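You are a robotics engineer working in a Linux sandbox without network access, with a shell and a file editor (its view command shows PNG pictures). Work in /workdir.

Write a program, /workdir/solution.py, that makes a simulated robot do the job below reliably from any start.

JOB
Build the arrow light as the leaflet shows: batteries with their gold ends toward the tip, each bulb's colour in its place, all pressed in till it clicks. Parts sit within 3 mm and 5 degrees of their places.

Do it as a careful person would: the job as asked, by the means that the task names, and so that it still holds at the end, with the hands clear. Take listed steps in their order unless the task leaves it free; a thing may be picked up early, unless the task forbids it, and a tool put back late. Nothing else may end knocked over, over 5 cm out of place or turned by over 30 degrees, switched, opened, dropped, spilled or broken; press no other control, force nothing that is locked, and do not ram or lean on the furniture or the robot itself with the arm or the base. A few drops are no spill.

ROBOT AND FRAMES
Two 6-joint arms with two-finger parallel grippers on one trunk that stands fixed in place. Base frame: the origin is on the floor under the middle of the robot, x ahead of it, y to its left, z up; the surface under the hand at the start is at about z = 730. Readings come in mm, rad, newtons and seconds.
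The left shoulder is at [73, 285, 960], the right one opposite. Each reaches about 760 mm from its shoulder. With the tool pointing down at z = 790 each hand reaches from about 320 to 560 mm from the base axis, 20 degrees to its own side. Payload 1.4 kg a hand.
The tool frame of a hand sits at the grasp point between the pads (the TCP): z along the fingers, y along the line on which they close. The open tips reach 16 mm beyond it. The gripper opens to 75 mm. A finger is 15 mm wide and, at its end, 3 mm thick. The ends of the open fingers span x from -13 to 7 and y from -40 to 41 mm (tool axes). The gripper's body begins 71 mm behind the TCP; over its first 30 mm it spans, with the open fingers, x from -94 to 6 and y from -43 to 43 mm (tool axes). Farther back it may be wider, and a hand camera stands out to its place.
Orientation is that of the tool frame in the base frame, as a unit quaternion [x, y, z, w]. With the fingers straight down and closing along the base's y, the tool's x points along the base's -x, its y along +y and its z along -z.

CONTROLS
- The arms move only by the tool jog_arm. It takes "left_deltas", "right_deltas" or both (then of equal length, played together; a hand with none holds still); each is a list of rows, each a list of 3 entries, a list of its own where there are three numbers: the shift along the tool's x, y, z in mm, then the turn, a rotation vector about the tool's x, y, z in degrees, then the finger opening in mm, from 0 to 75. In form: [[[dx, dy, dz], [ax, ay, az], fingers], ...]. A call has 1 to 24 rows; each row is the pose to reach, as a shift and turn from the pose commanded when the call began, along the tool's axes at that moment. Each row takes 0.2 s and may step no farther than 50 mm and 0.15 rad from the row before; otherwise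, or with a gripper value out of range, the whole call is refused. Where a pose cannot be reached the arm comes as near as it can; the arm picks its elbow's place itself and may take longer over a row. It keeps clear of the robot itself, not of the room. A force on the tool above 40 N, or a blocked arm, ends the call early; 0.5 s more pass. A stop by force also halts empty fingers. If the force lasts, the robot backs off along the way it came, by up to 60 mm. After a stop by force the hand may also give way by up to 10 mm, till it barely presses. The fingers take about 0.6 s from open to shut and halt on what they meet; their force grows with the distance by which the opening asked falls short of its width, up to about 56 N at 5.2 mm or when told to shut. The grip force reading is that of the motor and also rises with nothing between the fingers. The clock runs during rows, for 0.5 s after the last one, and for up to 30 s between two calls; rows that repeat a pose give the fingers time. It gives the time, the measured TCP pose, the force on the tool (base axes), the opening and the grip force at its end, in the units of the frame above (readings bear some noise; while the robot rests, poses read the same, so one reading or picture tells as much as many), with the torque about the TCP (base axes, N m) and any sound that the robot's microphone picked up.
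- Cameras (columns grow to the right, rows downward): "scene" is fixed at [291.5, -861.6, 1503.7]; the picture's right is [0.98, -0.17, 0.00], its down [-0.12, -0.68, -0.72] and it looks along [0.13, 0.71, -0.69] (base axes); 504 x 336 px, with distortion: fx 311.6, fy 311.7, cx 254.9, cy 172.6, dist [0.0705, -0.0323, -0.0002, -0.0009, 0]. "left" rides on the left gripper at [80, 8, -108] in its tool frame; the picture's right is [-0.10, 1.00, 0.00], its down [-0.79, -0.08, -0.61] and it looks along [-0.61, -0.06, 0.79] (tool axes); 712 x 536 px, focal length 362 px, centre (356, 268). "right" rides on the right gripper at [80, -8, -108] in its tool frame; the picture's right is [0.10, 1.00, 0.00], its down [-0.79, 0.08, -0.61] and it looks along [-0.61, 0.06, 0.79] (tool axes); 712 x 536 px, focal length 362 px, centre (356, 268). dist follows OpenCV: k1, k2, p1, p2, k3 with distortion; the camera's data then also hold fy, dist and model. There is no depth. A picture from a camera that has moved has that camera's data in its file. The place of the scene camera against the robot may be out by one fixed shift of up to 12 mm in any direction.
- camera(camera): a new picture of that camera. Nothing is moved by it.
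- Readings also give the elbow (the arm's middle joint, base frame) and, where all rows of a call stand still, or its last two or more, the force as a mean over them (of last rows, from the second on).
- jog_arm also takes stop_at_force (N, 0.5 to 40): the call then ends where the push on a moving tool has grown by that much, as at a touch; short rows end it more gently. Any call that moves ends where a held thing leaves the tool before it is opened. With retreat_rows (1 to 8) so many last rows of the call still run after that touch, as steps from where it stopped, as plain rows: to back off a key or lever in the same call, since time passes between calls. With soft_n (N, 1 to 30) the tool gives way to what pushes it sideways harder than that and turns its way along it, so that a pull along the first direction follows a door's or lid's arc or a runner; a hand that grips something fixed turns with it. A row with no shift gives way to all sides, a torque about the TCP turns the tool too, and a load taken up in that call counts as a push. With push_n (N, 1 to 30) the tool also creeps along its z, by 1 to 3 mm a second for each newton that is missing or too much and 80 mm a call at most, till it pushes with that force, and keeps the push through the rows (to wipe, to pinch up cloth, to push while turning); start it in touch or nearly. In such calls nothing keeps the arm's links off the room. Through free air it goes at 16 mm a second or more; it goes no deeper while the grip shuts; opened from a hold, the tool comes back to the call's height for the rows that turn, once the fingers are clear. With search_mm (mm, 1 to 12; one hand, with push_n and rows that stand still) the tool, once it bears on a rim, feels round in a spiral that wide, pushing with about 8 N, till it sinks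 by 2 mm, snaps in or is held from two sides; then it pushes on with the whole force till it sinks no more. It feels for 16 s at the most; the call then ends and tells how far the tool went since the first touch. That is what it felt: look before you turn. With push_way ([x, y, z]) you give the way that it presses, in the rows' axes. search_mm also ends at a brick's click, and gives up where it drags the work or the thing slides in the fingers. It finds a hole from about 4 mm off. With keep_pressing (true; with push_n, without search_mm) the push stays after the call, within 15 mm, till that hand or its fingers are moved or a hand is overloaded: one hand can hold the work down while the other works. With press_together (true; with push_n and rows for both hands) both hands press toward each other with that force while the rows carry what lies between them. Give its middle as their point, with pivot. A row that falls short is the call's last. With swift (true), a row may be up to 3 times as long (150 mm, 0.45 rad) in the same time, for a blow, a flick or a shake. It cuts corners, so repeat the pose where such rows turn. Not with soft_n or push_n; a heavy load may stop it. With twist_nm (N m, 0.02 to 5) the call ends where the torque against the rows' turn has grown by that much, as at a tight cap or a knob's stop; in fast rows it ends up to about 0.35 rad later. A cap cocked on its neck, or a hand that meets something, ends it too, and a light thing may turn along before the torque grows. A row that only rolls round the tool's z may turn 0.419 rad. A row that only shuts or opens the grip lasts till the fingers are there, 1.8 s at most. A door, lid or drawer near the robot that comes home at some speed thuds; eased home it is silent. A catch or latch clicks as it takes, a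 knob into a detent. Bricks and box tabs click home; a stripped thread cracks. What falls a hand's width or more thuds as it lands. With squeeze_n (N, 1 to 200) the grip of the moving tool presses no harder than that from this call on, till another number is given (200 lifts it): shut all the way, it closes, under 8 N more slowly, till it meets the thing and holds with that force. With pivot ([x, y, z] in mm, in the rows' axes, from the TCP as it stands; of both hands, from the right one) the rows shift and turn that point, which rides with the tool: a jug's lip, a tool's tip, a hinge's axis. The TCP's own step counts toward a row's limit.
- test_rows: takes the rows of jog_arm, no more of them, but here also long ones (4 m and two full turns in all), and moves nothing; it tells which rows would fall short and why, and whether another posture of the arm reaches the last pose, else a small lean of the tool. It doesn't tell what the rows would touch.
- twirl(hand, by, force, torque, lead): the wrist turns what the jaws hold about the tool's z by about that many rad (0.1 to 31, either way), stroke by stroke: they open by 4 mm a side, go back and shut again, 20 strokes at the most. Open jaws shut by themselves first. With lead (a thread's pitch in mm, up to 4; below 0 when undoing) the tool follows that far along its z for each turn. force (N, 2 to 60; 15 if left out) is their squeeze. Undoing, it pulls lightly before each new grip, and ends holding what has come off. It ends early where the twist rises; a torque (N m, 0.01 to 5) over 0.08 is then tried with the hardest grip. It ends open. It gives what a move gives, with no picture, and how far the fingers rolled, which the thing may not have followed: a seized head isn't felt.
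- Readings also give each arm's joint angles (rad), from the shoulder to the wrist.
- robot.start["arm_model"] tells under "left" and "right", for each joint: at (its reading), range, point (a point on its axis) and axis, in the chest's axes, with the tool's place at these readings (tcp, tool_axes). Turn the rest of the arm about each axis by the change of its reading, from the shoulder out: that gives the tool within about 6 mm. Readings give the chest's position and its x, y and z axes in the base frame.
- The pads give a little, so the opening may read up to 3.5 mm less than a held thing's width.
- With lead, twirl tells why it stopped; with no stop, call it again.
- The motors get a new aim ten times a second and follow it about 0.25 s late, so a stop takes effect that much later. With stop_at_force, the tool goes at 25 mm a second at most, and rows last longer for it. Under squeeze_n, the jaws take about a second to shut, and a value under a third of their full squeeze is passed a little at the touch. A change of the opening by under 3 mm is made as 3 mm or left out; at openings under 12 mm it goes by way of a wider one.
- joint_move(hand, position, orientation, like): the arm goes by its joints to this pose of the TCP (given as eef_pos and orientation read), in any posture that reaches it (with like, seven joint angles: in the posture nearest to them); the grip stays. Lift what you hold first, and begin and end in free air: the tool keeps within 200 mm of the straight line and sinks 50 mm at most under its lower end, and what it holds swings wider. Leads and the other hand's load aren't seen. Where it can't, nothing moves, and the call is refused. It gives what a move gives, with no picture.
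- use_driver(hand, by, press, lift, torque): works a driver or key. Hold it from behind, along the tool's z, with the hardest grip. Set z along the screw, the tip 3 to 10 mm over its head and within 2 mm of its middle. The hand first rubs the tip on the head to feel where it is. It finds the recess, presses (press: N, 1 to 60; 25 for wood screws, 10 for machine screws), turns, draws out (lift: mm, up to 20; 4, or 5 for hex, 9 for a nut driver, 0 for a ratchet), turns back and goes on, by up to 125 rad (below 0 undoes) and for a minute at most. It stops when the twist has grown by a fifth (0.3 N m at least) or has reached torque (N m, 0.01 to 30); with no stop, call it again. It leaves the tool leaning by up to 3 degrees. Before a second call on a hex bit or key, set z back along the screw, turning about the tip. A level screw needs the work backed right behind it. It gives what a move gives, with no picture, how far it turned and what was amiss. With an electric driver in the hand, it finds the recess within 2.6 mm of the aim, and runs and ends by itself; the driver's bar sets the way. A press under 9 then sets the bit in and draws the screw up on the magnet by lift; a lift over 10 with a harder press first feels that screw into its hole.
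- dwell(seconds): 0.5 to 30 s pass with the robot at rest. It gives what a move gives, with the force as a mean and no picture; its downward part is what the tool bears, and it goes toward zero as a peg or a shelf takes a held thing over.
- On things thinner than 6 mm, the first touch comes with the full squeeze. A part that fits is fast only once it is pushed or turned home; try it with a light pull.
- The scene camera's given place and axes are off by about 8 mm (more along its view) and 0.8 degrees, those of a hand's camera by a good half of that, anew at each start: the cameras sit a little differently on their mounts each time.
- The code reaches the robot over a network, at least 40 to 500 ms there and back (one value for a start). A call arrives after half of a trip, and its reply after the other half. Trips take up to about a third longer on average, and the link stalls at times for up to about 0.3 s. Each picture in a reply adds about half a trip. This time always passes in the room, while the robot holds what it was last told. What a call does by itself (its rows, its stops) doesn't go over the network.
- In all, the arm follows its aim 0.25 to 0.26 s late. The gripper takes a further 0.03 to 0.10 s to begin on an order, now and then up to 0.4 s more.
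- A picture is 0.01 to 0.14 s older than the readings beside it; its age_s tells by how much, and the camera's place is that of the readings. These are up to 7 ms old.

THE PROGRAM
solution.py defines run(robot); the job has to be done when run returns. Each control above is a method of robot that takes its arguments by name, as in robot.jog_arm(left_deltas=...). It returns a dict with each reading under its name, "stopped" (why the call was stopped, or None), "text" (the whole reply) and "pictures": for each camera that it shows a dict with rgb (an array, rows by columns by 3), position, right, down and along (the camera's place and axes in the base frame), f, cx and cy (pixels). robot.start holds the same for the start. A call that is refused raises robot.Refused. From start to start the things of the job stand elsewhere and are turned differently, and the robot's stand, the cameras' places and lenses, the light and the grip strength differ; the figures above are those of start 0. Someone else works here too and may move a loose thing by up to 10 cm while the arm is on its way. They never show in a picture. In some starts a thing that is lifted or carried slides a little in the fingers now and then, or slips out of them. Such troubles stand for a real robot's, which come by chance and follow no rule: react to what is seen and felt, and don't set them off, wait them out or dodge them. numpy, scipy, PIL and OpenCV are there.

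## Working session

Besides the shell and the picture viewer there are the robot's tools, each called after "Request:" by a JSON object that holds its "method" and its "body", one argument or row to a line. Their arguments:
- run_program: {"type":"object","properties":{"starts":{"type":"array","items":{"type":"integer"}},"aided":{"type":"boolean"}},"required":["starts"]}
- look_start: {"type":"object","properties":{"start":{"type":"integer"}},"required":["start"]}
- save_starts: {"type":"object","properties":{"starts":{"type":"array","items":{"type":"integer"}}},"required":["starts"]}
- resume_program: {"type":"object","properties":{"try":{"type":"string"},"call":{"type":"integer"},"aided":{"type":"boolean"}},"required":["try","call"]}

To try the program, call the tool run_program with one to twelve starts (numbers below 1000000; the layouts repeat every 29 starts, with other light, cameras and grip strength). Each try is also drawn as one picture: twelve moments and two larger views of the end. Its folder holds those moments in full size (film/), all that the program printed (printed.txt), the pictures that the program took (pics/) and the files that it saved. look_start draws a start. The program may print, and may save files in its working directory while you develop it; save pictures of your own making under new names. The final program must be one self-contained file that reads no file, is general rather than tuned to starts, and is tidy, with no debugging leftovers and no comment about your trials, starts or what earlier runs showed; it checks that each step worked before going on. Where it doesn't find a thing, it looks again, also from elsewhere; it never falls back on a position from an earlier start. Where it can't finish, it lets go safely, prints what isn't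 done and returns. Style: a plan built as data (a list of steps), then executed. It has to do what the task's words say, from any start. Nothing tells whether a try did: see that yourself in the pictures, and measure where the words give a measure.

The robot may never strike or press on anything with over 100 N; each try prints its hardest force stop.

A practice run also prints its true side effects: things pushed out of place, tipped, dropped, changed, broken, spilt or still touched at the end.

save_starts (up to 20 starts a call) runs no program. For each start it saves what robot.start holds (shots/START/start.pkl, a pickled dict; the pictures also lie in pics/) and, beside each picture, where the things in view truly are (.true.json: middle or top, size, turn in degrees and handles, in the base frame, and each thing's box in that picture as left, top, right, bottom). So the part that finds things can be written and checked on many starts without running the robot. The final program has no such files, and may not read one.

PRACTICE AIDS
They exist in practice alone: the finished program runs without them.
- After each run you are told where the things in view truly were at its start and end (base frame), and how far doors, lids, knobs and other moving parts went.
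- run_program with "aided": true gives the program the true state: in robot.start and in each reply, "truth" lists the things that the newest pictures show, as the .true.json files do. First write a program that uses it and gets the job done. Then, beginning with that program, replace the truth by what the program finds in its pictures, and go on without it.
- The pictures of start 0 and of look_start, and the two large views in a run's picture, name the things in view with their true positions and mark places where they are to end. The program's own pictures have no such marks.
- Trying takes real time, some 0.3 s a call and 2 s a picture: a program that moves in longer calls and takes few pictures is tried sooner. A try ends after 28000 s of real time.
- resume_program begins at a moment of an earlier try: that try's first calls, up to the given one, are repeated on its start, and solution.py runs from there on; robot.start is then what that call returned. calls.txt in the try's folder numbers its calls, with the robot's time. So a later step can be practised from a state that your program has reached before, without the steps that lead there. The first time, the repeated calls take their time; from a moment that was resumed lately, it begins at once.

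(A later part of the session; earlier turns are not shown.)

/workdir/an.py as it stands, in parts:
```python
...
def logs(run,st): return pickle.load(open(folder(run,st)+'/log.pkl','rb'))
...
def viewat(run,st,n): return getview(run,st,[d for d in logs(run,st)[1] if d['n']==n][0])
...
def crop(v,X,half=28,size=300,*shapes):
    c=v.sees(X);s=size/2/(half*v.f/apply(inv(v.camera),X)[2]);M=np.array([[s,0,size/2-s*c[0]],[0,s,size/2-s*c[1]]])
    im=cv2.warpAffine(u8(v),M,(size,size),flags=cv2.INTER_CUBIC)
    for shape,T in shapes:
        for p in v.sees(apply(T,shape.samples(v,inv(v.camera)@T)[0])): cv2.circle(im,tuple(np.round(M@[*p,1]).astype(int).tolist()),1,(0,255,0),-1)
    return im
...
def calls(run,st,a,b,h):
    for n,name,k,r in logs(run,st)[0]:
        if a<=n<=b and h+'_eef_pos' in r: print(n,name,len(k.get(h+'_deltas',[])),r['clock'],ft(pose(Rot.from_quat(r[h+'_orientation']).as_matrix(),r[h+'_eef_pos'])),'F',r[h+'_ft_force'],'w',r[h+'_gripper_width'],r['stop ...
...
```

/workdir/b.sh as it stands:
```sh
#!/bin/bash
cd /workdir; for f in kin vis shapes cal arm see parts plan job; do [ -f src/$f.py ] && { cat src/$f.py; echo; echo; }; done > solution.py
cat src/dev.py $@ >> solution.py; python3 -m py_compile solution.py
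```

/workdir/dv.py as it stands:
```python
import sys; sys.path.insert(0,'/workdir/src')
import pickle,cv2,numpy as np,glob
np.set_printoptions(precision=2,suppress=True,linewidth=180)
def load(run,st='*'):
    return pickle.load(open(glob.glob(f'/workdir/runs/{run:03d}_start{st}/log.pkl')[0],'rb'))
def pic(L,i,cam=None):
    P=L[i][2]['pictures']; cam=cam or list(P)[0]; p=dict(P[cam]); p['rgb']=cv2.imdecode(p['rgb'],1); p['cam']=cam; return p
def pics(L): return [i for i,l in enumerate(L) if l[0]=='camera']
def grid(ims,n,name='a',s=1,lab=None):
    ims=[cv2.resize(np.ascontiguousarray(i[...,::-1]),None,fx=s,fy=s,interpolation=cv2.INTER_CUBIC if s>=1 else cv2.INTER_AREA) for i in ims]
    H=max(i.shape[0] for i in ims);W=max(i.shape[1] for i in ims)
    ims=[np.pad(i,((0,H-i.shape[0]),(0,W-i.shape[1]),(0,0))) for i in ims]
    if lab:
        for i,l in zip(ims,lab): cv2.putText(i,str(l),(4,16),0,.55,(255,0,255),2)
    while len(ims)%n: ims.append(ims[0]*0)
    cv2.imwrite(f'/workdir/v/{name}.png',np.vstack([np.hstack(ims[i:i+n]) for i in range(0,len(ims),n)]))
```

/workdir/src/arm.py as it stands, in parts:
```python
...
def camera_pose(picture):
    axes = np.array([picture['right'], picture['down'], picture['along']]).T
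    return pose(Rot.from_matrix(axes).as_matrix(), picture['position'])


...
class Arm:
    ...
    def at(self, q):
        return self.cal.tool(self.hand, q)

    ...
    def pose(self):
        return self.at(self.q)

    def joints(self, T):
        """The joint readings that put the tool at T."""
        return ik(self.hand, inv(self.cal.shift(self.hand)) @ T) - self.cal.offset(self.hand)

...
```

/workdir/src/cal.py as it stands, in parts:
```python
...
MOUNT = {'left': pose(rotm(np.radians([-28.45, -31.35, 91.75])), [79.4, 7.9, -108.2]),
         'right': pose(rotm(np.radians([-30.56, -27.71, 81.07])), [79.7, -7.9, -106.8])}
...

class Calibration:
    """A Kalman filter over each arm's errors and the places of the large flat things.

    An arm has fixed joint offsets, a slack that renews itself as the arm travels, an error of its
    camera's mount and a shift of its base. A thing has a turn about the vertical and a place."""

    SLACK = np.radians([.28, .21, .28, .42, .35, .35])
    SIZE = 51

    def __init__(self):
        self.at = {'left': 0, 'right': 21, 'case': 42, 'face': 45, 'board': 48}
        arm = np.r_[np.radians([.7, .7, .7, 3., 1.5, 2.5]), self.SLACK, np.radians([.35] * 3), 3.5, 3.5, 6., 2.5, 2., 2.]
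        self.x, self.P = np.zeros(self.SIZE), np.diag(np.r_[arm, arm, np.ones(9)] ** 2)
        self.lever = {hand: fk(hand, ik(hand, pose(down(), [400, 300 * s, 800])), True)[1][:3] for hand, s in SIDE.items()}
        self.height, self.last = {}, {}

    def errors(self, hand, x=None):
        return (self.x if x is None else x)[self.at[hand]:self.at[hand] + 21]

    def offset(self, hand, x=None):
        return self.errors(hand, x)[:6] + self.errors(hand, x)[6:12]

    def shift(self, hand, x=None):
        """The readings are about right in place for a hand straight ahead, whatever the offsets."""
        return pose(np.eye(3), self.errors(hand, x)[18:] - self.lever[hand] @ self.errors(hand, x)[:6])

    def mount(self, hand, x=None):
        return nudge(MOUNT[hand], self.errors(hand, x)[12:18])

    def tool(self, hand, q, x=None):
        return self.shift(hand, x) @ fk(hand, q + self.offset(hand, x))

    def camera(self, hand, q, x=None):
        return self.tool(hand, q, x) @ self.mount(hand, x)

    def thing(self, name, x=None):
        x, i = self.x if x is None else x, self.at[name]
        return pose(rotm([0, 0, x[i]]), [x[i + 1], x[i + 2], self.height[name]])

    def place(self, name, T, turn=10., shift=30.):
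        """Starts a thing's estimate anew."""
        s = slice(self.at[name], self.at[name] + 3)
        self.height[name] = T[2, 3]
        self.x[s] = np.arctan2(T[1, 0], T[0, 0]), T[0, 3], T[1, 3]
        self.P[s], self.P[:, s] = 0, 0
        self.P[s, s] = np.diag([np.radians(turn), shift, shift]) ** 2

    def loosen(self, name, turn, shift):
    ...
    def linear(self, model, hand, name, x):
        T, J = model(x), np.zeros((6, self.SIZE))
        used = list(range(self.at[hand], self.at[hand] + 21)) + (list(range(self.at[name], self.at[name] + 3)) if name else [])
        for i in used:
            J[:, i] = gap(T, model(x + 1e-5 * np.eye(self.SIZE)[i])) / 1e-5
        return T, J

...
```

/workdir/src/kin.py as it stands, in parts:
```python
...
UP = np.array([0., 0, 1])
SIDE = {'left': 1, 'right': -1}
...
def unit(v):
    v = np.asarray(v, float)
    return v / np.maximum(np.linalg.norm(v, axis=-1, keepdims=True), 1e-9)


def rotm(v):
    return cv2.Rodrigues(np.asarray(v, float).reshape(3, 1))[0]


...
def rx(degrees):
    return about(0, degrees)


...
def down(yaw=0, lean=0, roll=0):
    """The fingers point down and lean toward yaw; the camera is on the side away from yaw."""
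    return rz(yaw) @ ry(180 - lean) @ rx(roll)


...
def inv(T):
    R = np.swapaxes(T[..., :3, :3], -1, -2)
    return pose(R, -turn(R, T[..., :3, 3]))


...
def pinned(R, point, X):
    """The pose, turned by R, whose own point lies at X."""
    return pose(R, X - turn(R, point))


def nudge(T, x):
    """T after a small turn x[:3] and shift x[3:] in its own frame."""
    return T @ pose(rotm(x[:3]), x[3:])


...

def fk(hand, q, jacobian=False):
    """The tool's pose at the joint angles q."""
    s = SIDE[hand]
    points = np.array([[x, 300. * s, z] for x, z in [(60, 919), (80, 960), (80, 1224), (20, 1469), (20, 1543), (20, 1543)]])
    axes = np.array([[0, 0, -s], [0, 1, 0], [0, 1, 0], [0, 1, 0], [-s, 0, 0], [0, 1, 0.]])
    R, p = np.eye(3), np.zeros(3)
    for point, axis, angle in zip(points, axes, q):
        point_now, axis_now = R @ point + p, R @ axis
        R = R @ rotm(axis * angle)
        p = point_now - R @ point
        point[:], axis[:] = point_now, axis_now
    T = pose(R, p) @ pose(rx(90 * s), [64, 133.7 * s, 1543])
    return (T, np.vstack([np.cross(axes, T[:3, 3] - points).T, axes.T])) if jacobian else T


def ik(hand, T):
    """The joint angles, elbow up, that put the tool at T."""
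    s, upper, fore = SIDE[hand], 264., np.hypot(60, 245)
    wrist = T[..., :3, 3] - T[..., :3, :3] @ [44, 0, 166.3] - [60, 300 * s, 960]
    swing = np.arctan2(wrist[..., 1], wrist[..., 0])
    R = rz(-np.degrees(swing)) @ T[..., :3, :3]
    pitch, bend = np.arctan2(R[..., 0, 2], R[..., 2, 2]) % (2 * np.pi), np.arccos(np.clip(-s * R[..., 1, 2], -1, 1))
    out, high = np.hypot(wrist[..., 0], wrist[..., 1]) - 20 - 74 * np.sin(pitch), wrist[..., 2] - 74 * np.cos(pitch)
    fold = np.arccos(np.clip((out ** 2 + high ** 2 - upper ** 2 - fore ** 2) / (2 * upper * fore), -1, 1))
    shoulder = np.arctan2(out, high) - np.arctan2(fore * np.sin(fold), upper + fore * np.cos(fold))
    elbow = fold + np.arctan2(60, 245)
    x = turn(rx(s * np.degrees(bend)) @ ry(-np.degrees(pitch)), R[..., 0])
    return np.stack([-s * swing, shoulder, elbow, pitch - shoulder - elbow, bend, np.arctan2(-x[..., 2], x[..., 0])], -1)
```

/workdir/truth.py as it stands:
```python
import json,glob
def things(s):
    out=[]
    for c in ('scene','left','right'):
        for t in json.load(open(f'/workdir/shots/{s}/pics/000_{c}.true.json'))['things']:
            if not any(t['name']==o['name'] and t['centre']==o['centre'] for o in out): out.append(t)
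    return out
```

```bash
cd /workdir; cp -r src src_old4; python3 - <<'E'
import re
def sub(f,a,b,n=1):
    s=open(f).read(); assert s.count(a)>=1,(f,a); assert n==0 or s.count(a)==n,(f,a,s.count(a)); open(f,'w').write(s.replace(a,b))
sub('src/kin.py','''def fk(hand, q, jacobian=False):
    """The tool's pose at the joint angles q."""
    s = SIDE[hand]
    points = np.array([[x, 300. * s, z] for x, z in [(60, 919), (80, 960), (80, 1224), (20, 1469), (20, 1543), (20, 1543)]])
    axes = np.array([[0, 0, -s], [0, 1, 0], [0, 1, 0], [0, 1, 0], [-s, 0, 0], [0, 1, 0.]])
    R, p = np.eye(3), np.zeros(3)
''','''def fk(hand, q, jacobian=False, stretch=(0, 0)):
    """The tool's pose at the joint angles q, with the upper arm and the forearm longer by stretch."""
    s = SIDE[hand]
    points = np.array([[x, 300. * s, z] for x, z in [(60, 919), (80, 960), (80, 1224), (20, 1469), (20, 1543), (20, 1543)]])
    points[2:] += stretch[0] * UP
    points[3:] += stretch[1] * unit([-60, 0, 245])
    axes = np.array([[0, 0, -s], [0, 1, 0], [0, 1, 0], [0, 1, 0], [-s, 0, 0], [0, 1, 0.]])
    R, p, tool = np.eye(3), np.zeros(3), pose(rx(90 * s), points[5] + [44, -166.3 * s, 0])
''')
sub('src/kin.py',"T = pose(R, p) @ pose(rx(90 * s), [64, 133.7 * s, 1543])","T = pose(R, p) @ tool")
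sub('src/kin.py','''def ik(hand, T):''','''def ik(hand, T, stretch=(0, 0)):''')
sub('src/kin.py',"SIDE[hand], 264., np.hypot(60, 245)","SIDE[hand], 264 + stretch[0], np.hypot(60, 245) + stretch[1]")
s=open('src/cal.py').read()
a=s.index('class Calibration'); b=s.index('    def camera(self')
s=s[:a]+'''class Calibration:
    """A Kalman filter over each arm's errors and the places of the large flat things.

    An arm has fixed joint offsets, a slack that renews itself as the arm travels, an error of its camera's
    mount, a shift and a tilt of its base, and errors of its links' lengths. A thing has a turn and a place."""

    SLACK = np.radians([.28, .21, .28, .42, .35, .35])
    ARM, SIZE = 25, 59

    def __init__(self):
        self.at = {'left': 0, 'right': 25, 'case': 50, 'face': 53, 'board': 56}
        usual = [np.r_[0, .01, np.zeros(19), .005 * s, -.016, -1, -1.7] for s in SIDE.values()]
        spreads = np.r_[np.radians([.6, .6, .6, 3.2, 1.5, 2.5]), self.SLACK, np.radians([.35] * 3), 3.5, 3.5, 6, 2.5, 2, 2, .006, .008, 2.5, 2]
        self.x, self.P = np.r_[usual[0], usual[1], np.zeros(9)], np.diag(np.r_[spreads, spreads, np.ones(9)] ** 2)
        self.ahead = {hand: np.array([400, 300 * s, 800.]) for hand, s in SIDE.items()}
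        self.lever = {hand: fk(hand, ik(hand, pose(down(), self.ahead[hand])), True)[1][:3] for hand in SIDE}
        self.height, self.last = {}, {}

    def errors(self, hand, x=None):
        return (self.x if x is None else x)[self.at[hand]:self.at[hand] + self.ARM]

    def offset(self, hand, x=None):
        return self.errors(hand, x)[:6] + self.errors(hand, x)[6:12]

    def base(self, hand, x=None):
        """The readings are about right in place for a hand straight ahead, whatever the offsets and the tilt."""
        errors = self.errors(hand, x)
        return pinned(rotm([*errors[21:23], 0]), self.ahead[hand], self.ahead[hand] + errors[18:21] - self.lever[hand] @ errors[:6])

    def mount(self, hand, x=None):
        return nudge(MOUNT[hand], self.errors(hand, x)[12:18])

    def tool(self, hand, q, x=None):
        return self.base(hand, x) @ fk(hand, q + self.offset(hand, x), stretch=self.errors(hand, x)[23:])

    def joints(self, hand, T):
        """The joint readings that put the tool at T."""
        return ik(hand, inv(self.base(hand)) @ T, self.errors(hand)[23:]) - self.offset(hand)

'''+s[b:]
s=s.replace("self.at[hand] + 21))","self.at[hand] + self.ARM))")
open('src/cal.py','w').write(s)
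sub('src/arm.py','''        """The joint readings that put the tool at T."""
        return ik(self.hand, inv(self.cal.shift(self.hand)) @ T) - self.cal.offset(self.hand)''','''        return self.cal.joints(self.hand, T)''')
E
cat > t19.py <<'E'
exec(open('mk.py').read())
c=Calibration();c.x+=np.random.default_rng(0).normal(size=59)*np.sqrt(np.diag(c.P))
for h in SIDE:
    T=pose(down(30,10,5),[450,SIDE[h]*200,780]);print(np.abs(c.tool(h,c.joints(h,T))-T).max(), fk(h,np.zeros(6))[:3,3])
E
python3 t19.py; cat t5.py; sed -n 1,200p runs/027_start0/trace.txt | grep -v height_over | cut -c1-190 | sed -n 18,110p
```

```text
1.4210854715202004e-13 [  64.   133.7 1543. ]
1.7053025658242404e-13 [  64.  -133.7 1543. ]
exec(open('mk.py').read())
C=pickle.load(open('cal9.pkl','rb'))
def views(st):
    L=load(9,st);S=Sight();S.cal.__dict__=C[st][0];S.white=C[st][1];V=[]
    for i,h,q,cam,tool in C[st][2]:
        v=View(pic(L,i),S.white[h]);v.hand=h;v.q=q;v.camera=cam;v.tool=tool;v.mask=finger_mask(v,S.cal.mount(h),75,4);V.append(v)
    tr=[]
    for l in L:
        for t in l[2].get('truth',[]):
            if not any(t['name']==o['name'] and np.linalg.norm(np.subtract(t['centre'],o['centre']))<6 for o in tr): tr.append(t)
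    return S,V,tr
def crop(v,X,half=28,size=300,shape=None,T=None):
    c=v.sees(X);s=size/2/(half*v.f/apply(inv(v.camera),X)[2]);M=np.array([[s,0,size/2-s*c[0]],[0,s,size/2-s*c[1]]])
    im=cv2.warpAffine(u8(v),M,(size,size),flags=cv2.INTER_CUBIC)
    if shape is not None:
        for p in v.sees(apply(T,shape.samples(v,inv(v.camera)@T)[0])): cv2.circle(im,tuple(np.round(M@[*p,1]).astype(int).tolist()),1,(0,255,0),-1)
    return im
  43   108 ======== 1 battery at the tail cpu 19
  47   120 look r ['board'] 
  47   120 inspect battery [ 616.3 -338.   740. ] ax[0.54, -0.81, 0.24] flat=False s37 err[ 5.3  1.  -6. ]
  47   120 FAILED no way to take the battery ['attempt:2076', 'fetch:1944', 'pick_up:1903']
  47   120 recover held False width 75.1
  50   126 look r ['board'] 
  50   126 inspect battery [ 384.7 -377.2  737.5] ax[-0.91, -0.41, -0.07] flat=False s34 err[ 1.7  0.8 -4.5]
  54   137 look r ['board'] 
  54   137 close_on right battery [ 388.2 -376.   740.9] ax[-0.9, -0.42, -0.13] flat=False s34 err[ 5.2  2.  -1.1] tool [ 384.5 -377.7  752.8] lean10 roll0 yaw25 cost 4.0 hold (0, 0, 0) 14
  58   148 close_on width 13.0 G [-3.2 -0.  12.8] z[1.0, 0.0, -0.04] x[0.04, 0.0, 1.0]
  59   148 look r ['board', 'case'] (419.0,-65.0,-167.4) err[ 1. -0.  0.] dyaw0.6
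  59   148 feel w13.0 [-1.3  0.1 11.5] z[1.0, -0.01, 0.01] x[-0.01, 0.0, 1.0] err[3.  1.4 1.3]
  62   155 look r [] 
  62   155 feel w13.0 [-2.4  0.2 11.7] z[1.0, -0.01, -0.01] x[0.01, 0.0, 1.0] err[11.8  9.8  0.5]
  62   155 find_case 
  65   161 look r ['board', 'case'] (419.1,-65.1,-167.5) err[ 1.1 -0.1  0. ] dyaw0.5
  68   166 look r [] 
  68   166 feel w13.0 [-2.7  0.3 12.2] z[1.0, -0.01, -0.01] x[0.01, 0.01, 1.0] err[13.2 11.1  2. ]
  68   166 find_case 
  71   172 look r ['board', 'case'] (419.1,-65.1,-167.5) err[ 1.1 -0.1  0. ] dyaw0.5
  74   178 look r [] 
  74   178 feel w13.0 [-3.   0.3 12.4] z[1.0, -0.01, -0.0] x[0.0, 0.01, 1.0] err[13.3 10.8  2.3]
  74   178 find_case 
  77   184 look r ['board', 'case'] (419.2,-65.1,-167.5) err[ 1.2 -0.1  0. ] dyaw0.5
  80   189 look r [] 
  80   189 feel w13.0 [-3.3  0.3 12.8] z[1.0, -0.01, 0.0] x[-0.0, 0.01, 1.0] err[13.3 10.8  1.2]
  80   189 find_case 
  83   195 look r ['board', 'case'] (419.2,-65.1,-167.5) err[ 1.2 -0.1  0. ] dyaw0.5
  83   195 FAILED the battery cannot go in as it is held ['attempt:2077', 'put_in:2003', 'line_up:1966']
  83   195 recover held True width 13.0
  84   198 set_aside 
  87   204 look r [] 
  87   204 feel w13.0 [-1.5  0.1 12. ] z[1.0, -0.0, 0.01] x[-0.01, 0.01, 1.0] err[-1.5 -1.3 -3. ]
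  91   214 set_aside battery [ 280. -250.  737.] ax[-0.17, 0.98, 0.0] flat=False s1000
  94   218 look r ['board'] 
  94   218 inspect battery [ 277.4 -249.   737.5] ax[-0.17, 0.98, 0.13] flat=False s41 err[ 2.4 -1.   0.5]
  97   223 look r ['board'] 
  97   223 close_on right battery [ 277.  -248.   737.7] ax[-0.17, 0.98, 0.09] flat=False s41 err[ 2.  -0.   0.7] tool [ 276.7 -246.1  747.2] lean0 roll0 yaw-80 cost 4.5 hold (0, 0, 0) 14
 101   233 close_on width 13.3 G [-1.2  0.   8.8] z[1.0, 0.0, -0.09] x[0.09, -0.04, 1.0]
 102   233 look r ['board'] 
 102   233 feel w13.3 [-1.6 -0.2  7.7] z[1.0, -0.01, -0.09] x[0.09, -0.04, 1.0] err[1.4 2.5 3.9]
 105   241 look r ['case'] (422.6,-56.7,-167.3) err[4.6 8.3 0. ] dyaw0.7
 105   241 feel w13.3 [-1.  -0.2  6.6] z[1.0, -0.02, -0.09] x[0.09, -0.04, 0.99] err[3.  8.4 3.4]
 107   245 look r ['case'] (423.6,-58.5,-167.6) err[5.6 6.5 0. ] dyaw0.4
 107   245 feel w13.3 [-1.  -0.   6.9] z[0.99, -0.02, -0.11] x[0.11, -0.04, 0.99] err[4.2 6.  3.2]
 107   245 lower [513.4 -39.6 763.7] lean6 roll8 yaw11
 109   250 push (9,) {'search_mm': 5}
 110   257    # STOP stopped in row 3 (right hand): it sank and bears again, or is held from two sides; the commanded pose is now the measured one
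 111   258 lower True h-0.4 off[-4.4  0.6]
 113   263 press_home hard False
 116   266 look r ['case'] (421.9,-58.1,-167.4) err[3.9 6.9 0. ] dyaw0.6
 116   266 shows True err[ 4.1  7.3 -4. ]
 124   282 press_home clicked False
 124   282 press_home hard True
 127   286 look r ['case'] (421.5,-59.0,-167.5) err[3.5 6.  0. ] dyaw0.5
 127   286 shows True err[ 3.7  6.3 -2. ]
 134   299    # heard: snap
 135   301    # STOP stopped in row 4 (right hand): the held thing left the tool; the commanded pose is now the measured one
 136   303 press_home clicked True
 141   311 look r ['case'] (424.8,-59.1,-167.3) err[6.8 5.9 0. ] dyaw0.7
 141   311 shows True err[7.1 6.4 0. ]
 141   311 ======== 2 battery in the middle cpu 28
 144   317 look r ['board'] 
 144   317 inspect battery [ 612.8 -337.8  744.2] ax[0.59, -0.78, 0.22] flat=False s44 err[ 1.8  1.2 -1.8]
 148   328 look r ['board'] 
 148   328 close_on right battery [ 612.1 -336.5  744. ] ax[0.58, -0.8, 0.15] flat=False s44 err[ 1.1  2.5 -2. ] tool [ 611.  -334.3  756.5] lean-20 roll0 yaw116 cost 3.7 hold (0, 0, 0) 14
 152   339 close_on width 13.3 G [-3.4  0.  13.6] z[0.98, 0.0, 0.2] x[-0.2, -0.02, 0.98]
 153   339 look r ['board'] 
 153   339 feel w13.3 [-4.3  0.3 15.2] z[0.97, 0.01, 0.24] x[-0.24, -0.02, 0.97] err[ 1.7  3.3 -1.3]
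 153   339 set_aside 
 157   351 look r [] 
 157   351 feel w13.3 [-4.3  0.1 15.4] z[0.97, 0.01, 0.23] x[-0.23, -0.02, 0.97] err[-1.9 -2.8 -5. ]
 161   361 set_aside battery [ 280. -250.  737.] ax[-0.17, 0.98, 0.0] flat=False s1000
 164   364 look r ['board'] 
 164   364 inspect battery [ 278.6 -245.7  735.7] ax[-0.17, 0.99, 0.0] flat=True s34 err[ 2.6 -0.7 -1.3]
 167   369 look r [] 
 167   369 close_on right battery [ 277.  -244.3  735.2] ax[-0.17, 0.99, 0.01] flat=True s34 err[ 1.   0.7 -1.8] tool [ 276.7 -242.4  746.2] lean0 roll0 yaw-80 cost 1.8 hold (0, 0, 0) 14
 171   380 close_on width 13.0 G [-2.1  0.   9.6] z[1.0, -0.0, -0.0] x[0.0, 0.01, 1.0]
 172   380 look r ['board'] 
 172   380 feel w13.0 [-2.7 -0.   9. ] z[1.0, -0.0, -0.06] x[0.06, 0.01, 1.0] err[0.9 0.8 1.3]
 175   387 look r ['case'] (422.9,-59.0,-167.3) err[4.9 6.  0. ] dyaw0.7
 175   387 feel w13.0 [-2.5  0.   8. ] z[1.0, -0.01, -0.07] x[0.07, 0.01, 1.0] err[4.2 6.3 1.6]
 175   387 lower [454.5 -51.8 764.8] lean4 roll-1 yaw12
 177   393 push (9,) {'search_mm': 5}
 179   412 lower True h1.4 off[-0.7  0.6]
 181   417 press_home hard False
 184   420 look r ['case'] (422.8,-59.9,-167.4) err[4.8 5.1 0. ] dyaw0.6
 184   420 shows True err[ 5.5  4.8 -5. ]
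 188   430    # heard: snap
 190   434 press_home clicked True
 193   437 look r ['case'] (422.7,-60.1,-167.5) err[4.7 4.9 0. ] dyaw0.5
 193   437 shows True err[ 5.3  5.6 -1. ]
 193   437 ======== 3 face cpu 31
```

```bash
cd /workdir; head -48 runs/027_start10/trace.txt | grep -v height_over | cut -c1-170; python3 - <<'E'
exec(open('/workdir/truth.py').read())
for t in things(10): print(t['name'],t['centre'])
E
```

```text
   0     0 ======== 0 case cpu 1
  40    69 survey {'face': '(532.7,247.2,-90.0)', 'case': '(557.2,-62.4,-91.1)', 'board': '(562.8,-394.9,-89.6)'}
        face [533.3 247.4 750.9] ax[0.0, -1.0, -0.0] flat=False s343
        plaque [ 653.8 -394.3  747.5] ax[-0.29, -0.96, -0.03] flat=False s93
        knob [521.5 420.3 740.1] ax[0.0, 0.0, 1.0] flat=True s31
        blue [ 485.1 -341.9  770.7] ax[-0.0, 0.0, 1.0] flat=True s25
        blue [ 644.9 -254.   751.4] ax[-0.77, -0.57, 0.3] flat=False s25
        yellow [ 422.9 -256.8  742.8] ax[0.33, -0.91, 0.26] flat=True s24
        battery [ 567.4 -404.7  745.6] ax[-1.0, -0.03, 0.0] flat=True s21
        red [ 534.8 -368.4  771. ] ax[-0.0, 0.0, 1.0] flat=True s20
        blue [ 640.3 -493.9  751.4] ax[-0.45, 0.86, 0.26] flat=True s18
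        red [ 514.3 -279.1  751.5] ax[-0.25, -0.93, 0.26] flat=True s18
        red [ 567.6 -464.   751.6] ax[-0.18, 0.95, 0.26] flat=True s15
        red [ 542.3 -376.1  751.7] ax[-0.65, 0.7, 0.28] flat=False s13
        battery [ 438.7 -495.6  737. ] ax[0.2, 0.98, -0.0] flat=True s10
        yellow [ 564.3 -521.1  751.8] ax[0.84, 0.47, 0.26] flat=True s8
  40    69 find_case 
  43    84 look r ['case'] (557.4,-62.3,-91.1) err[1.4 0.7 0. ] dyaw-0.1
  43    84 move_case (557.4,-62.3,-91.1) -> (415.0,-40.0,120.0)
  52   104 look l ['case'] (558.2,-63.1,-91.1) err[ 2.2 -0.1  0. ] dyaw-0.1
  52   104 close_on left case [558.2 -63.1 730. ] ax[-0.02, -1.0, -0.0] flat=False s0 err[ 2.2 -0.1  0. ] dyaw-0.1 tool [522.7 -47.9 760.4] lean36 roll0 yaw-0 cost 3.3 ho
  56   113 close_on width 18.8 G [ -8.3 -15.   49. ] z[-0.59, 0.0, -0.81] x[0.01, -1.0, -0.01]
  65   134 find_case 
  68   137 look l ['board', 'case'] (411.0,-27.7,124.9) err[ 1.  -1.7  0. ] dyaw-0.1
  68   137 ======== 1 battery at the tail cpu 17
  77   158 look r ['board'] 
  77   158 inspect battery [ 567.  -404.5  745.4] ax[-1.0, -0.04, 0.0] flat=True s39 err[ 4.  -0.5 -0.6]
  77   158 FAILED no way to take the battery ['attempt:2076', 'fetch:1944', 'pick_up:1903']
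  77   158 recover held False width 75.0
  80   164 look r ['board'] 
  80   164 inspect battery [ 438.  -494.5  736.1] ax[0.31, 0.95, 0.0] flat=True s28 err[ 5.  -1.5 -0.9]
  80   164 FAILED no way to take the battery ['attempt:2076', 'fetch:1944', 'pick_up:1903']
  80   164 recover held False width 75.0
  83   170 look r ['board'] 
  83   170 inspect battery [ 567.3 -404.5  745.5] ax[-1.0, -0.04, 0.0] flat=True s38 err[ 4.3 -0.5 -0.5]
  83   170 FAILED no way to take the battery ['attempt:2076', 'fetch:1944', 'pick_up:1903']
  83   170 recover held False width 75.0
  86   174 look r ['board'] 
  86   174 inspect battery [ 438.  -494.6  736.2] ax[0.31, 0.95, 0.0] flat=True s16 err[ 5.  -1.6 -0.8]
  86   174 FAILED no way to take the battery ['attempt:2076', 'fetch:1944', 'pick_up:1903']
  86   174 recover held False width 75.0
  89   179 look r ['board'] 
  89   179 inspect battery [ 566.8 -404.8  745.5] ax[-1.0, -0.03, 0.0] flat=True s38 err[ 3.8 -0.8 -0.5]
  89   179 FAILED no way to take the battery ['attempt:2076', 'fetch:1944', 'pick_up:1903']
  89   179 recover held False width 75.0
  92   183 look r ['board'] 
  92   183 inspect battery [ 437.7 -494.6  736.3] ax[0.31, 0.95, 0.0] flat=True s18 err[ 4.7 -1.6 -0.7]
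  92   183 FAILED no way to take the battery ['attempt:2076', 'fetch:1944', 'pick_up:1903']
arrow light case [556.0, -63.0, 754.0]
teal arrow face [533.0, 246.0, 760.0]
white party plaque [652.0, -395.0, 746.0]
black switch knob [523.0, 419.0, 740.0]
blue and gold battery [563.0, -404.0, 746.0]
blue and gold battery [433.0, -493.0, 737.0]
red push-in bulb [565.0, -472.0, 750.0]
yellow push-in bulb [553.0, -526.0, 750.0]
blue push-in bulb [639.0, -501.0, 750.0]
red push-in bulb [532.0, -368.0, 762.0]
yellow push-in bulb [419.0, -248.0, 741.0]
blue push-in bulb [480.0, -340.0, 762.0]
red push-in bulb [515.0, -272.0, 750.0]
yellow push-in bulb [633.0, -577.0, 741.0]
blue push-in bulb [648.0, -250.0, 750.0]
bulb board [560.0, -395.0, 741.0]
```

```bash
cd /workdir; grep -n "5 plaque" runs/027_start0/trace.txt; awk '/5 plaque/{f=1} f' runs/027_start0/trace.txt | head -24 | cut -c1-210; awk '/3 face/{f=1} /4 knob/{f=0} f' runs/027_start0/trace.txt | grep -v height_o | head -40 | cut -c1-170
```

```text
221: 338   808 ======== 5 plaque cpu 37
 338   808 ======== 5 plaque cpu 37
 345   822 look r [] 
 345   822 inspect plaque [ 590.8 -537.8  747.7] ax[0.9, 0.43, -0.02] flat=False s89 err[ 2.8 -4.8  1.7] dyaw-0.4
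 348   828 look r [] 
 348   828 close_on right plaque [ 592.9 -540.8  747.2] ax[0.9, 0.44, -0.01] flat=False s89 err[ 4.9 -7.8  1.2] dyaw0.2 tool [ 586.2 -544.1  756.8] lean28 roll0 yaw26 cost 2.3 hold (0, 0, 0) 28
 352   838 close_on width 27.0 G [-0.6 -0.  14.8] z[-0.48, 0.0, -0.88] x[-0.88, 0.0, 0.48]
 353   838 look r [] 
 353   838 feel w27.0 [ 0.9  0.1 16.8] z[-0.48, 0.02, -0.88] x[-0.88, -0.0, 0.48] err[ 6.  -6.9  3. ] dyaw0.2
 353   838 set_aside 
 357   848 look r [] 
 357   848 feel w27.0 [ 0.4  0.2 17.6] z[-0.48, 0.02, -0.88] x[-0.88, -0.01, 0.48] err[-0.7  3.7 -1.3] dyaw0.3
 361   859 set_aside plaque [ 280. -250.  737.] ax[-0.17, 0.98, 0.0] flat=False s1000
 364   863 look r ['case'] (421.1,-64.5,-167.6) err[4.1 1.5 0. ] dyaw0.4
 364   863 inspect plaque [ 281.3 -249.7  736.9] ax[-0.15, 0.99, -0.0] flat=True s92 err[ 2.3  2.3 -0.1] dyaw-0.6
 365   868    # right hand out of reach, approached as far as the arm can: row 13 (row 13: the arm would meet the robot's body; short by 3.0 mm and 0.157 rad)
 369   873 look r [] 
 369   873 close_on right plaque [ 277.9 -252.3  735.4] ax[-0.15, 0.99, 0.0] flat=True s92 err[-1.1 -0.3 -1.6] dyaw-0.2 tool [ 274.8 -232.6  745.5] lean0 roll0 yaw-81 cost 2.6 hold (18, 0, 0) 28
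 372   880 FAILED the plaque is not in the fingers ['attempt:2076', 'fetch:1944', 'pick_up:1899', 'new:2176', 'close_on:1688', 'check_grip:1700']
 372   880 recover held True width 13.3
 372   880 drop_it 
 377   889 look r ['board'] 
 380   895 look r ['case'] (419.5,-65.7,-167.7) err[2.5 0.3 0. ] dyaw0.3
 380   895 inspect NONE at plaque [ 277.9 -252.3  735.4] ax[-0.15, 0.99, 0.0] flat=True s92
 383   901 look r ['case'] (419.0,-65.5,-167.6) err[2.  0.5 0. ] dyaw0.4
 193   437 ======== 3 face cpu 31
 201   456 look l [] 
 201   456 inspect face [526.5 249.5 750.7] ax[0.04, -1.0, -0.01] flat=False s398 err[ 0.5  1.5 -0.3] dyaw-0.5
 204   464 look l ['case'] (423.0,-62.1,-167.4) err[5.  2.9 0. ] dyaw0.6
 207   468 look l ['case'] (423.4,-62.9,-167.5) err[5.4 2.1 0. ] dyaw0.5
 210   475 look l [] 
 210   475 close_on left face [527.7 252.  748.6] ax[0.05, -1.0, -0.01] flat=False s398 err[ 1.7  3.9 -2.4] dyaw-0.2 tool [473.8 257.2 771.6] lean0 roll-0 yaw93 cost 1.3 
 214   486 close_on width 2.6 G [  6.9 -53.5  24.6] z[0.0, -0.0, -1.0] x[1.0, 0.0, 0.0]
 215   486 look l [] 
 215   486 feel w2.6 [  8.9 -53.3  25.6] z[0.0, -0.01, -1.0] x[1.0, 0.0, 0.0] err[1.8 3.7 0.2] dyaw0.5
 220   497 look l [] 
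 220   497 feel w2.6 [  9.  -53.3  25.5] z[0.0, -0.01, -1.0] x[1.0, 0.0, 0.0] err[3.2 0.4 2.2] dyaw0.5
 220   497 FAILED the face does not line up ['attempt:2077', 'put_in:2003', 'line_up:1979']
 220   497 recover held True width 2.6
 221   500 set_aside 
 229   522 set_aside face [527.7 252.  748.6] ax[0.05, -1.0, -0.01] flat=False s398
 232   526 look l [] 
 232   526 inspect face [533.5 253.8 751. ] ax[0.05, -1.0, -0.0] flat=False s393 err[ 1.4  3.7 -0. ] dyaw-0.1
 235   531 look l ['case'] (423.4,-63.1,-167.5) err[5.4 1.9 0. ] dyaw0.5
 238   535 look l ['case'] (423.6,-63.4,-167.4) err[5.6 1.6 0. ] dyaw0.6
 241   542 look l [] 
 241   542 close_on left face [533.3 254.4 748.4] ax[0.05, -1.0, -0.01] flat=False s393 err[ 1.3  4.4 -2.6] dyaw-0.1 tool [479.4 259.6 771.6] lean0 roll-0 yaw93 cost 1.3 
 245   552 close_on width 2.6 G [  9.3 -53.5  23.3] z[0.01, -0.0, -1.0] x[1.0, -0.0, 0.01]
 246   552 look l [] 
 246   552 feel w2.6 [ 10.8 -53.3  24.3] z[0.01, -0.01, -1.0] x[1.0, 0.0, 0.01] err[1.5 1.  0.4] dyaw-0.5
 251   564 look l ['case'] (423.4,-63.5,-167.4) err[5.4 1.5 0. ] dyaw0.6
 251   564 feel w2.6 [ 10.8 -53.3  24.1] z[0.01, -0.01, -1.0] x[1.0, 0.0, 0.01] err[5.4 1.5 0.3] dyaw0.6
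 251   564 lower [422.3  -9.  787.7] lean-0 roll-0 yaw13
 253   570 push (9,) {'search_mm': 5}
 255   590 lower False h10.4 off[ 1.2 -4. ]
 258   594 look l ['case'] (423.4,-65.0,-167.6) err[5.4 0.  0. ] dyaw0.4
 258   594 feel w2.6 [ 10.9 -53.3  23.6] z[-0.0, -0.0, -1.0] x[1.0, 0.0, -0.0] err[5.7 0.8 0.6] dyaw-0.3
 258   594 lower [422.2 -10.5 787.5] lean0 roll-0 yaw13
 260   600 push (9,) {'search_mm': 5}
 262   619 lower False h7.4 off[ 6.1 -4. ]
 265   623 look l ['case'] (423.0,-64.9,-167.5) err[5.  0.1 0. ] dyaw0.5
 265   623 feel w2.6 [ 10.4 -53.3  24.1] z[0.03, -0.0, -1.0] x[1.0, 0.01, 0.03] err[5.3 0.6 0.7] dyaw-0.4
 265   623 lower [419.2 -11.1 787.7] lean-2 roll-0 yaw13
 267   629 push (9,) {'search_mm': 5}
 269   649 lower False h6.7 off[ 2.2 -2.6]
```

```bash
cd /workdir; awk '/3 face/{f=1} /5 plaque/{f=0} f' runs/027_start0/trace.txt | sed -n 44,90p | cut -c1-150; python3 - <<'E'
import subprocess
src=open('/workdir/an.py').read()
exec(src)
calls(27,0,364,373,'right')
for n,name,k,r in logs(27,0)[0]:
    if n in(370,371): print(n,np.array([row[0] for row in k['right_deltas']]).tolist()[-1],np.round(k['right_deltas'][-1][1],1))
    if n in (366,367,368): print(n,name,{a:np.round(b,2).tolist() for a,b in k.items() if a in('position','like')}, r['text'][:200].replace('\n',' | '))
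E
```

```text
 265   623 lower [419.2 -11.1 787.7] lean-2 roll-0 yaw13
 267   629 height_over 8.4 F[-0.8  0.7 -0.8]
 267   629 push (9,) {'search_mm': 5}
 268   647 height_over 7.1 F[2.4 2.2 9.3]
 269   649 height_over 6.7 F[-0.9 -0.1  0.2]
 269   649 lower False h6.7 off[ 2.2 -2.6]
 272   653 look l [] 
 272   653 feel w2.6 [ 10.7 -53.3  23.6] z[0.01, -0.01, -1.0] x[1.0, 0.0, 0.01] err[ 4.5  3.3 -0.5] dyaw0.5
 272   653 FAILED the face does not line up ['attempt:2077', 'put_in:2003', 'line_up:1979']
 272   653 recover held True width 2.6
 273   656 set_aside 
 281   677 set_aside face [533.3 254.4 748.4] ax[0.05, -1.0, -0.01] flat=False s393
 284   681 look l [] 
 284   681 inspect face [540.1 255.8 749.5] ax[0.05, -1.0, -0.01] flat=False s413 err[ 2.1  5.7 -1.5] dyaw-0.2
 287   687 look l ['case'] (423.0,-64.8,-167.5) err[5.  0.2 0. ] dyaw0.5
 290   691 look l ['case'] (423.1,-64.7,-167.5) err[5.1 0.3 0. ] dyaw0.5
 293   698 look l [] 
 293   698 close_on left face [539.1 254.8 747.8] ax[0.05, -1.0, -0.01] flat=False s413 err[ 1.1  4.7 -3.2] dyaw-0.2 tool [485.2 260.  770.9] lean0 ro
 297   708 close_on width 2.6 G [  8.  -53.5  24.4] z[0.01, 0.0, -1.0] x[1.0, 0.0, 0.01]
 298   708 look l [] 
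 298   708 feel w2.6 [ 12.6 -53.2  25.2] z[0.0, -0.01, -1.0] x[1.0, 0.0, 0.0] err[1.7 2.  0.1] dyaw-0.4
 303   720 look l ['case'] (422.8,-64.6,-167.5) err[4.8 0.4 0. ] dyaw0.5
 303   720 feel w2.6 [ 12.7 -53.2  25. ] z[0.01, -0.01, -1.0] x[1.0, 0.0, 0.01] err[4.7 1.2 0.6] dyaw0.6
 303   720 lower [423.6  -9.6 788.4] lean-0 roll-1 yaw13
 305   726 height_over 8.3 F[-1.1  0.8  1.1]
 305   726 push (9,) {'search_mm': 5}
 306   741    # STOP stopped in row 3 (left hand): it sank and bears again, or is held from two sides; the commanded pose is now the measured one
 306   741 height_over 0.6 F[ 0.  -1.   1.8]
 307   742 height_over 0.8 F[-0.1  1.3 -0.5]
 307   742 lower True h0.8 off[-2.9 -3.4]
 312   751 look l ['case'] (423.0,-64.5,-167.4) err[6.  1.5 0. ] dyaw0.6
 312   751 shows True err[6.  1.5 0. ] dyaw0.6
 312   751 ======== 4 knob cpu 36
 315   758 look l [] 
 318   763 look l [] 
 318   763 inspect knob [431.7 375.8 749.3] ax[0.01, -0.0, 1.0] flat=True s37 err[-0.3  4.8  0.3]
 321   768 look l [] 
 321   768 close_on left knob [431.9 373.2 748.9] ax[0.01, 0.0, 1.0] flat=True s37 err[-0.1  2.2 -0.1] tool [431.4 371.3 757.9] lean0 roll0 yaw75 cost
 325   779 close_on width 20.3 G [-0.2 -0.   9.1] z[-0.01, -0.0, -1.0] x[0.1, -0.99, -0.0]
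 326   779 look l [] 
 326   779 feel w20.3 [ 0.3  0.2 11.5] z[-0.03, -0.02, -1.0] x[0.12, -0.99, 0.02] err[-0.1  0.4  0.7]
 329   786 look l ['case'] (422.6,-64.5,-167.4) err[5.6 1.5 0. ] dyaw0.6
 329   786 feel w20.3 [ 0.4  0.2 11.4] z[-0.02, -0.02, -1.0] x[0.14, -0.99, 0.02] err[5.6 0.8 0.5]
 329   786 lower [371.5 -75.8 790.4] lean1 roll-1 yaw33
 331   791 height_over 10.7 F[0.9 0.3 4.4]
 331   791 push (9,) {'search_mm': 5}
 332   798    # heard: snap
365 jog_arm 24 867.8 [ 229.2 -239.1  848.2] lean6 roll1 yaw23 F [0.3, 0.4, -0.2] w 42.0  
366 joint_move 0 869.6 [ 277.1 -227.   849.1] lean-1 roll7 yaw-81 F [-0.3, 1.4, 1.0] w 42.0  
367 jog_arm 4 871.4 [ 275.5 -227.9  798.4] lean-2 roll6 yaw-86 F [0.5, 0.5, 1.1] w 42.0  
368 joint_move 0 872.7 [ 276.8 -228.4  798.4] lean-2 roll6 yaw-86 F [-0.6, 0.1, 1.0] w 42.0  
370 jog_arm 5 875.6 [ 275.6 -232.9  776.9] lean-1 roll6 yaw-86 F [-0.5, 1.3, 0.9] w 42.0  
371 jog_arm 7 878.0 [ 274.6 -232.1  753.9] lean-2 roll6 yaw-86 F [0.5, -0.3, 0.6] w 42.0  
372 jog_arm 4 880.1 [ 275.1 -231.9  753.6] lean-2 roll6 yaw-86 F [-0.3, 0.4, 4.6] w 13.3  
373 jog_arm 4 882.2 [ 275.1 -232.3  753.5] lean-2 roll6 yaw-86 F [0.0, 0.5, 0.9] w 21.2  
366 joint_move {'position': [279.96, -227.75, 844.98], 'like': [0.11, -0.12, 0.0, 2.52, 0.63, 1.54, 1.6]} clock: 869.6 | left_eef_pos: [227.0, 480.9, 961.7] | left_orientation: [-0.313, 0.949, 0.002, 0.034] | left_ft_force: [1.2, 1.0, 0.9] | left_wrist_torque: [-0.04, -0.02, 0.03] | left_gripper_width: 28.1 | left_gr
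367 jog_arm {} clock: 871.4 | left_eef_pos: [226.9, 481.0, 961.7] | left_orientation: [-0.313, 0.949, 0.002, 0.034] | left_ft_force: [1.1, 0.0, 0.4] | left_wrist_torque: [-0.05, 0.03, 0.0] | left_gripper_width: 28.1 | left_grip
368 joint_move {'position': [276.13, -227.16, 795.62], 'like': [0.1, 0.05, 0.0, 2.63, 0.37, 1.53, 1.62]} clock: 872.7 | left_eef_pos: [226.9, 481.0, 961.7] | left_orientation: [-0.313, 0.949, 0.002, 0.034] | left_ft_force: [0.0, 0.1, 0.5] | left_wrist_torque: [-0.04, 0.02, 0.04] | left_gripper_width: 28.1 | left_gri
370 [-11.629196971609389, -5.975401674012062, 22.810804427105268] [-0.3 -2.3 -1.4]
371 [4.415016839523645, -3.01514018157485, 22.34144650078497] [0.  1.  0.3]
```

```bash
cd /workdir; python3 - <<'E'
exec(open('/workdir/an.py').read())
ims=[]
for n in (353,357,369,377,380,383):
    v=viewat(27,0,n);t=[t for t in v.d['truth'] if 'plaque' in t['name']]
    print(n,t and (t[0]['centre'],t[0].get('size'),t[0].get('yaw')),v.tool[:3,3])
    X=np.array(t[0]['centre']) if t else np.array([278,-252,737.])
    ims.append(crop(v,X,75,400))
grid(ims,3)
E
```

```text
353 ([584.0, -531.0, 779.0], [104.0, 28.0, 14.0], 26.0) [ 583.85 -541.25  797.37]
357 ([278.0, -251.0, 772.0], [104.0, 28.0, 14.0], 100.0) [ 279.33 -255.27  786.21]
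369 ([279.0, -252.0, 737.0], [104.0, 28.0, 14.0], 99.0) [ 272.22 -227.98  789.78]
377 ([275.0, -254.0, 744.0], [104.0, 28.0, 14.0], 98.0) [ 294.22 -278.16  878.81]
380 ([275.0, -254.0, 744.0], [104.0, 28.0, 14.0], 98.0) [ 257.33 -283.35  866.85]
383 ([275.0, -254.0, 744.0], [104.0, 28.0, 14.0], 98.0) [301.59 -74.55 931.42]
```

View /workdir/v/a.png

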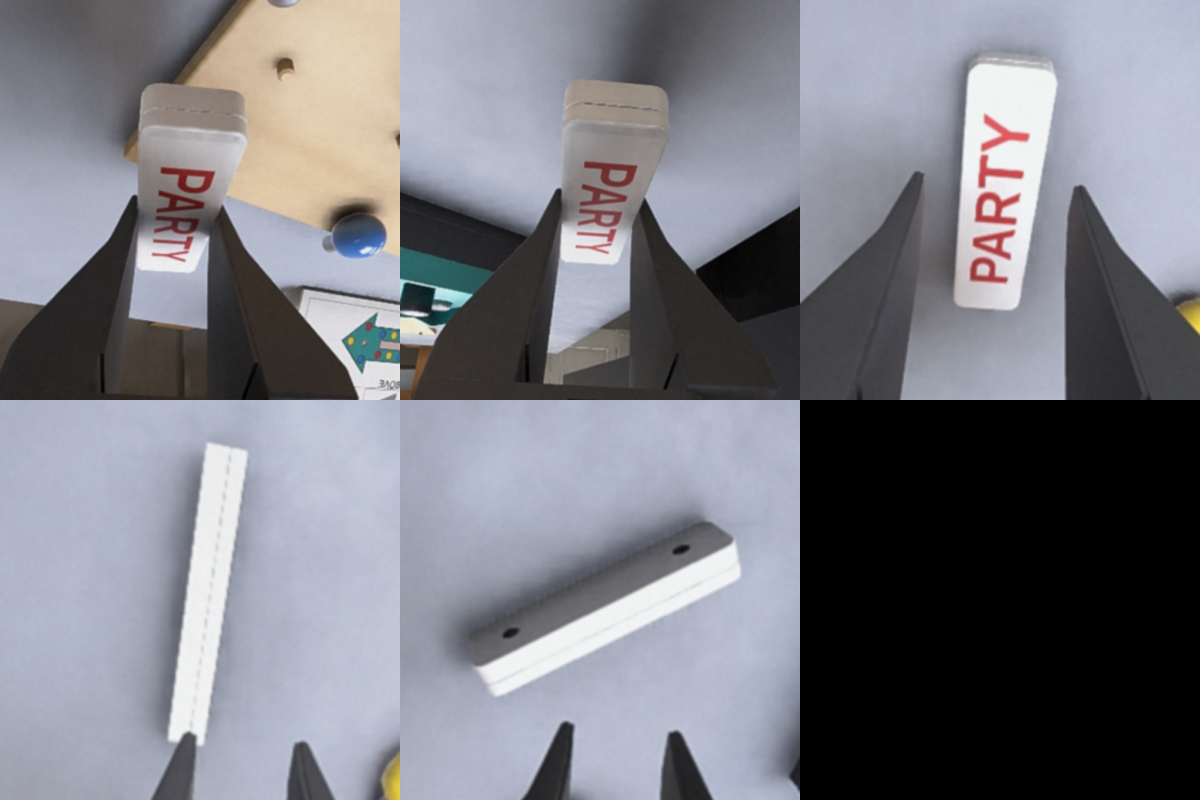

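```bash
cd /workdir; tail -5 runs/027_start0/calls.txt; sed -n 368,374p runs/027_start0/calls.txt | cut -c1-150; cat > solution.py <<'E'
def run(robot):
    def look():
        r = robot.camera(camera='right'); print([(t['name'], t['centre'], t.get('yaw')) for t in r['truth'] if 'plaque' in t['name']])
    look()
    for w in (36, 32, 29, 25, 0):
        r = robot.jog_arm(right_deltas=[[[0,0,0],[0,0,0],w]]*4)
        print(w, r['right_gripper_width'], r['right_grip_force'], r['right_ft_force'], r['right_eef_pos']); look()
E
```

```text
1578 3000.7 s joint_move
1579 3001.9 s jog_arm
1580 3003.2 s joint_move
1581 3004.6 s jog_arm
1582 3005.9 s joint_move
368 872.7 s joint_move
369 873.2 s camera
370 875.6 s jog_arm
371 878.0 s jog_arm
372 880.1 s jog_arm
373 882.2 s jog_arm
374 884.8 s jog_arm
```

Request:
{"method": "resume_program", "body": {
  "try": "027_start0",
  "call": 371,
  "aided": true
}}

```text
start 0: the program ran to its end; ended at 893 s after 11 calls; force stops 0; side effects: arrow name is still touched; picture: runs/028_start0/film.png
truly, at the start (base frame, mm): arrow light case middle [418.0, -65.0, 754.0], turned -168.0 degrees; teal arrow face middle [526.0, 248.0, 760.0], turned -87.0 degrees; white party plaque middle [588.0, -533.0, 746.0], turned 26.0 degrees; black switch knob middle [432.0, 371.0, 749.0], turned -87.0 degrees; blue and gold battery middle [611.0, -339.0, 746.0], turned -54.0 degrees; blue and gold battery middle [383.0, -378.0, 742.0], turned -156.0 degrees; red push-in bulb middle [502.0, -550.0, 743.0], turned -61.0 degrees; yellow push-in bulb middle [435.0, -253.0, 752.0], turned -40.0 degrees; blue push-in bulb middle [371.0, -494.0, 741.0], turned 141.0 degrees; red push-in bulb middle [344.0, -481.0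, 741.0], turned 77.0 degrees; yellow push-in bulb middle [379.0, -301.0, 741.0], turned -150.0 degrees; blue push-in bulb middle [604.0, -397.0, 750.0], turned -24.0 degrees; red push-in bulb middle [580.0, -155.0, 741.0], turned 61.0 degrees; yellow push-in bulb middle [503.0, -250.0, 750.0], turned 63.0 degrees; blue push-in bulb middle [513.0, -441.0, 750.0], turned 43.0 degrees; arrow face board middle [526.0, 250.0, 740.0], turned -87.0 degrees
truly, at the end (base frame, mm): arrow light case middle [417.0, -66.0, 754.0], turned -168.0 degrees; teal arrow face middle [417.0, -66.0, 773.0], turned -168.0 degrees; white party plaque middle [274.0, -255.0, 744.0], turned 99.0 degrees; black switch knob middle [366.0, -77.0, 778.0], turned -130.0 degrees; blue and gold battery middle [452.0, -58.0, 752.0], turned -166.0 degrees; red push-in bulb middle [502.0, -550.0, 743.0], turned -61.0 degrees; yellow push-in bulb middle [435.0, -254.0, 752.0], turned -40.0 degrees; blue push-in bulb middle [371.0, -494.0, 741.0], turned 141.0 degrees; red push-in bulb middle [344.0, -481.0, 741.0], turned 77.0 degrees; yellow push-in bulb middle [379.0, -301.0, 741.0], turned -150.0 degrees; blue push-in bulb middle [604.0, -397.0, 750.0], turned -24.0 degrees; red push-in bulb middle [580.0, -155.0, 741.0], turned 61.0 degrees; yellow push-in bulb middle [503.0, -249.0, 750.0], turned 71.0 degrees; blue push-in bulb middle [514.0, -441.0, 750.0], turned 43.0 degrees; yellow birthday t-shirt middle [300.0, 519.0, 758.0], its own corners (two of the hem, then the upper outer ends) [[237.0, 537.0, 732.0], [266.0, 450.0, 732.0], [296.0, 423.0, 731.0], [256.0, 601.0, 731.0]], the middle of its top edge [400.0, 498.0, 732.0], 20% lying open; bulb board middle [510.0, -395.0, 741.0],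 turned -90.0 degrees
[('white party plaque', [288.0, -251.0, 744.0], 108.0)]
36 36.0 0.0 [0.7, 0.4, 5.4] [274.6, -232.4, 753.4]
[('white party plaque', [286.0, -252.0, 745.0], 108.0)]
32 32.2 1.3 [-1.0, -0.5, 6.3] [273.7, -232.1, 753.0]
[('white party plaque', [283.0, -252.0, 744.0], 109.0)]
29 29.3 0.3 [-1.6, 0.4, 5.1] [273.7, -232.1, 752.9]
[('white party plaque', [282.0, -252.0, 745.0], 109.0)]
25 25.5 0.7 [0.4, 0.3, 5.4] [273.8, -231.8, 753.0]
[('white party plaque', [281.0, -253.0, 745.0], 110.0)]
0 13.3 56.2 [-1.2, 0.2, 4.4] [273.7, -231.9, 752.9]
[('white party plaque', [274.0, -255.0, 744.0], 99.0)]
```

```bash
cd /workdir; ./b.sh; ls runs/028_start0/pics; python3 - <<'E'
from dv import grid
import cv2,glob
F=sorted(f for f in glob.glob('/workdir/runs/028_start0/pics/*right.png') if '/000_' not in f)
grid([cv2.resize(cv2.imread(f)[60:400,200:540,::-1],(400,400)) for f in F[:3]],3)
E
```

```text
423_right.json
423_right.png
425_right.json
425_right.png
427_right.json
427_right.png
429_right.json
429_right.png
431_right.json
431_right.png
433_right.json
433_right.png
```

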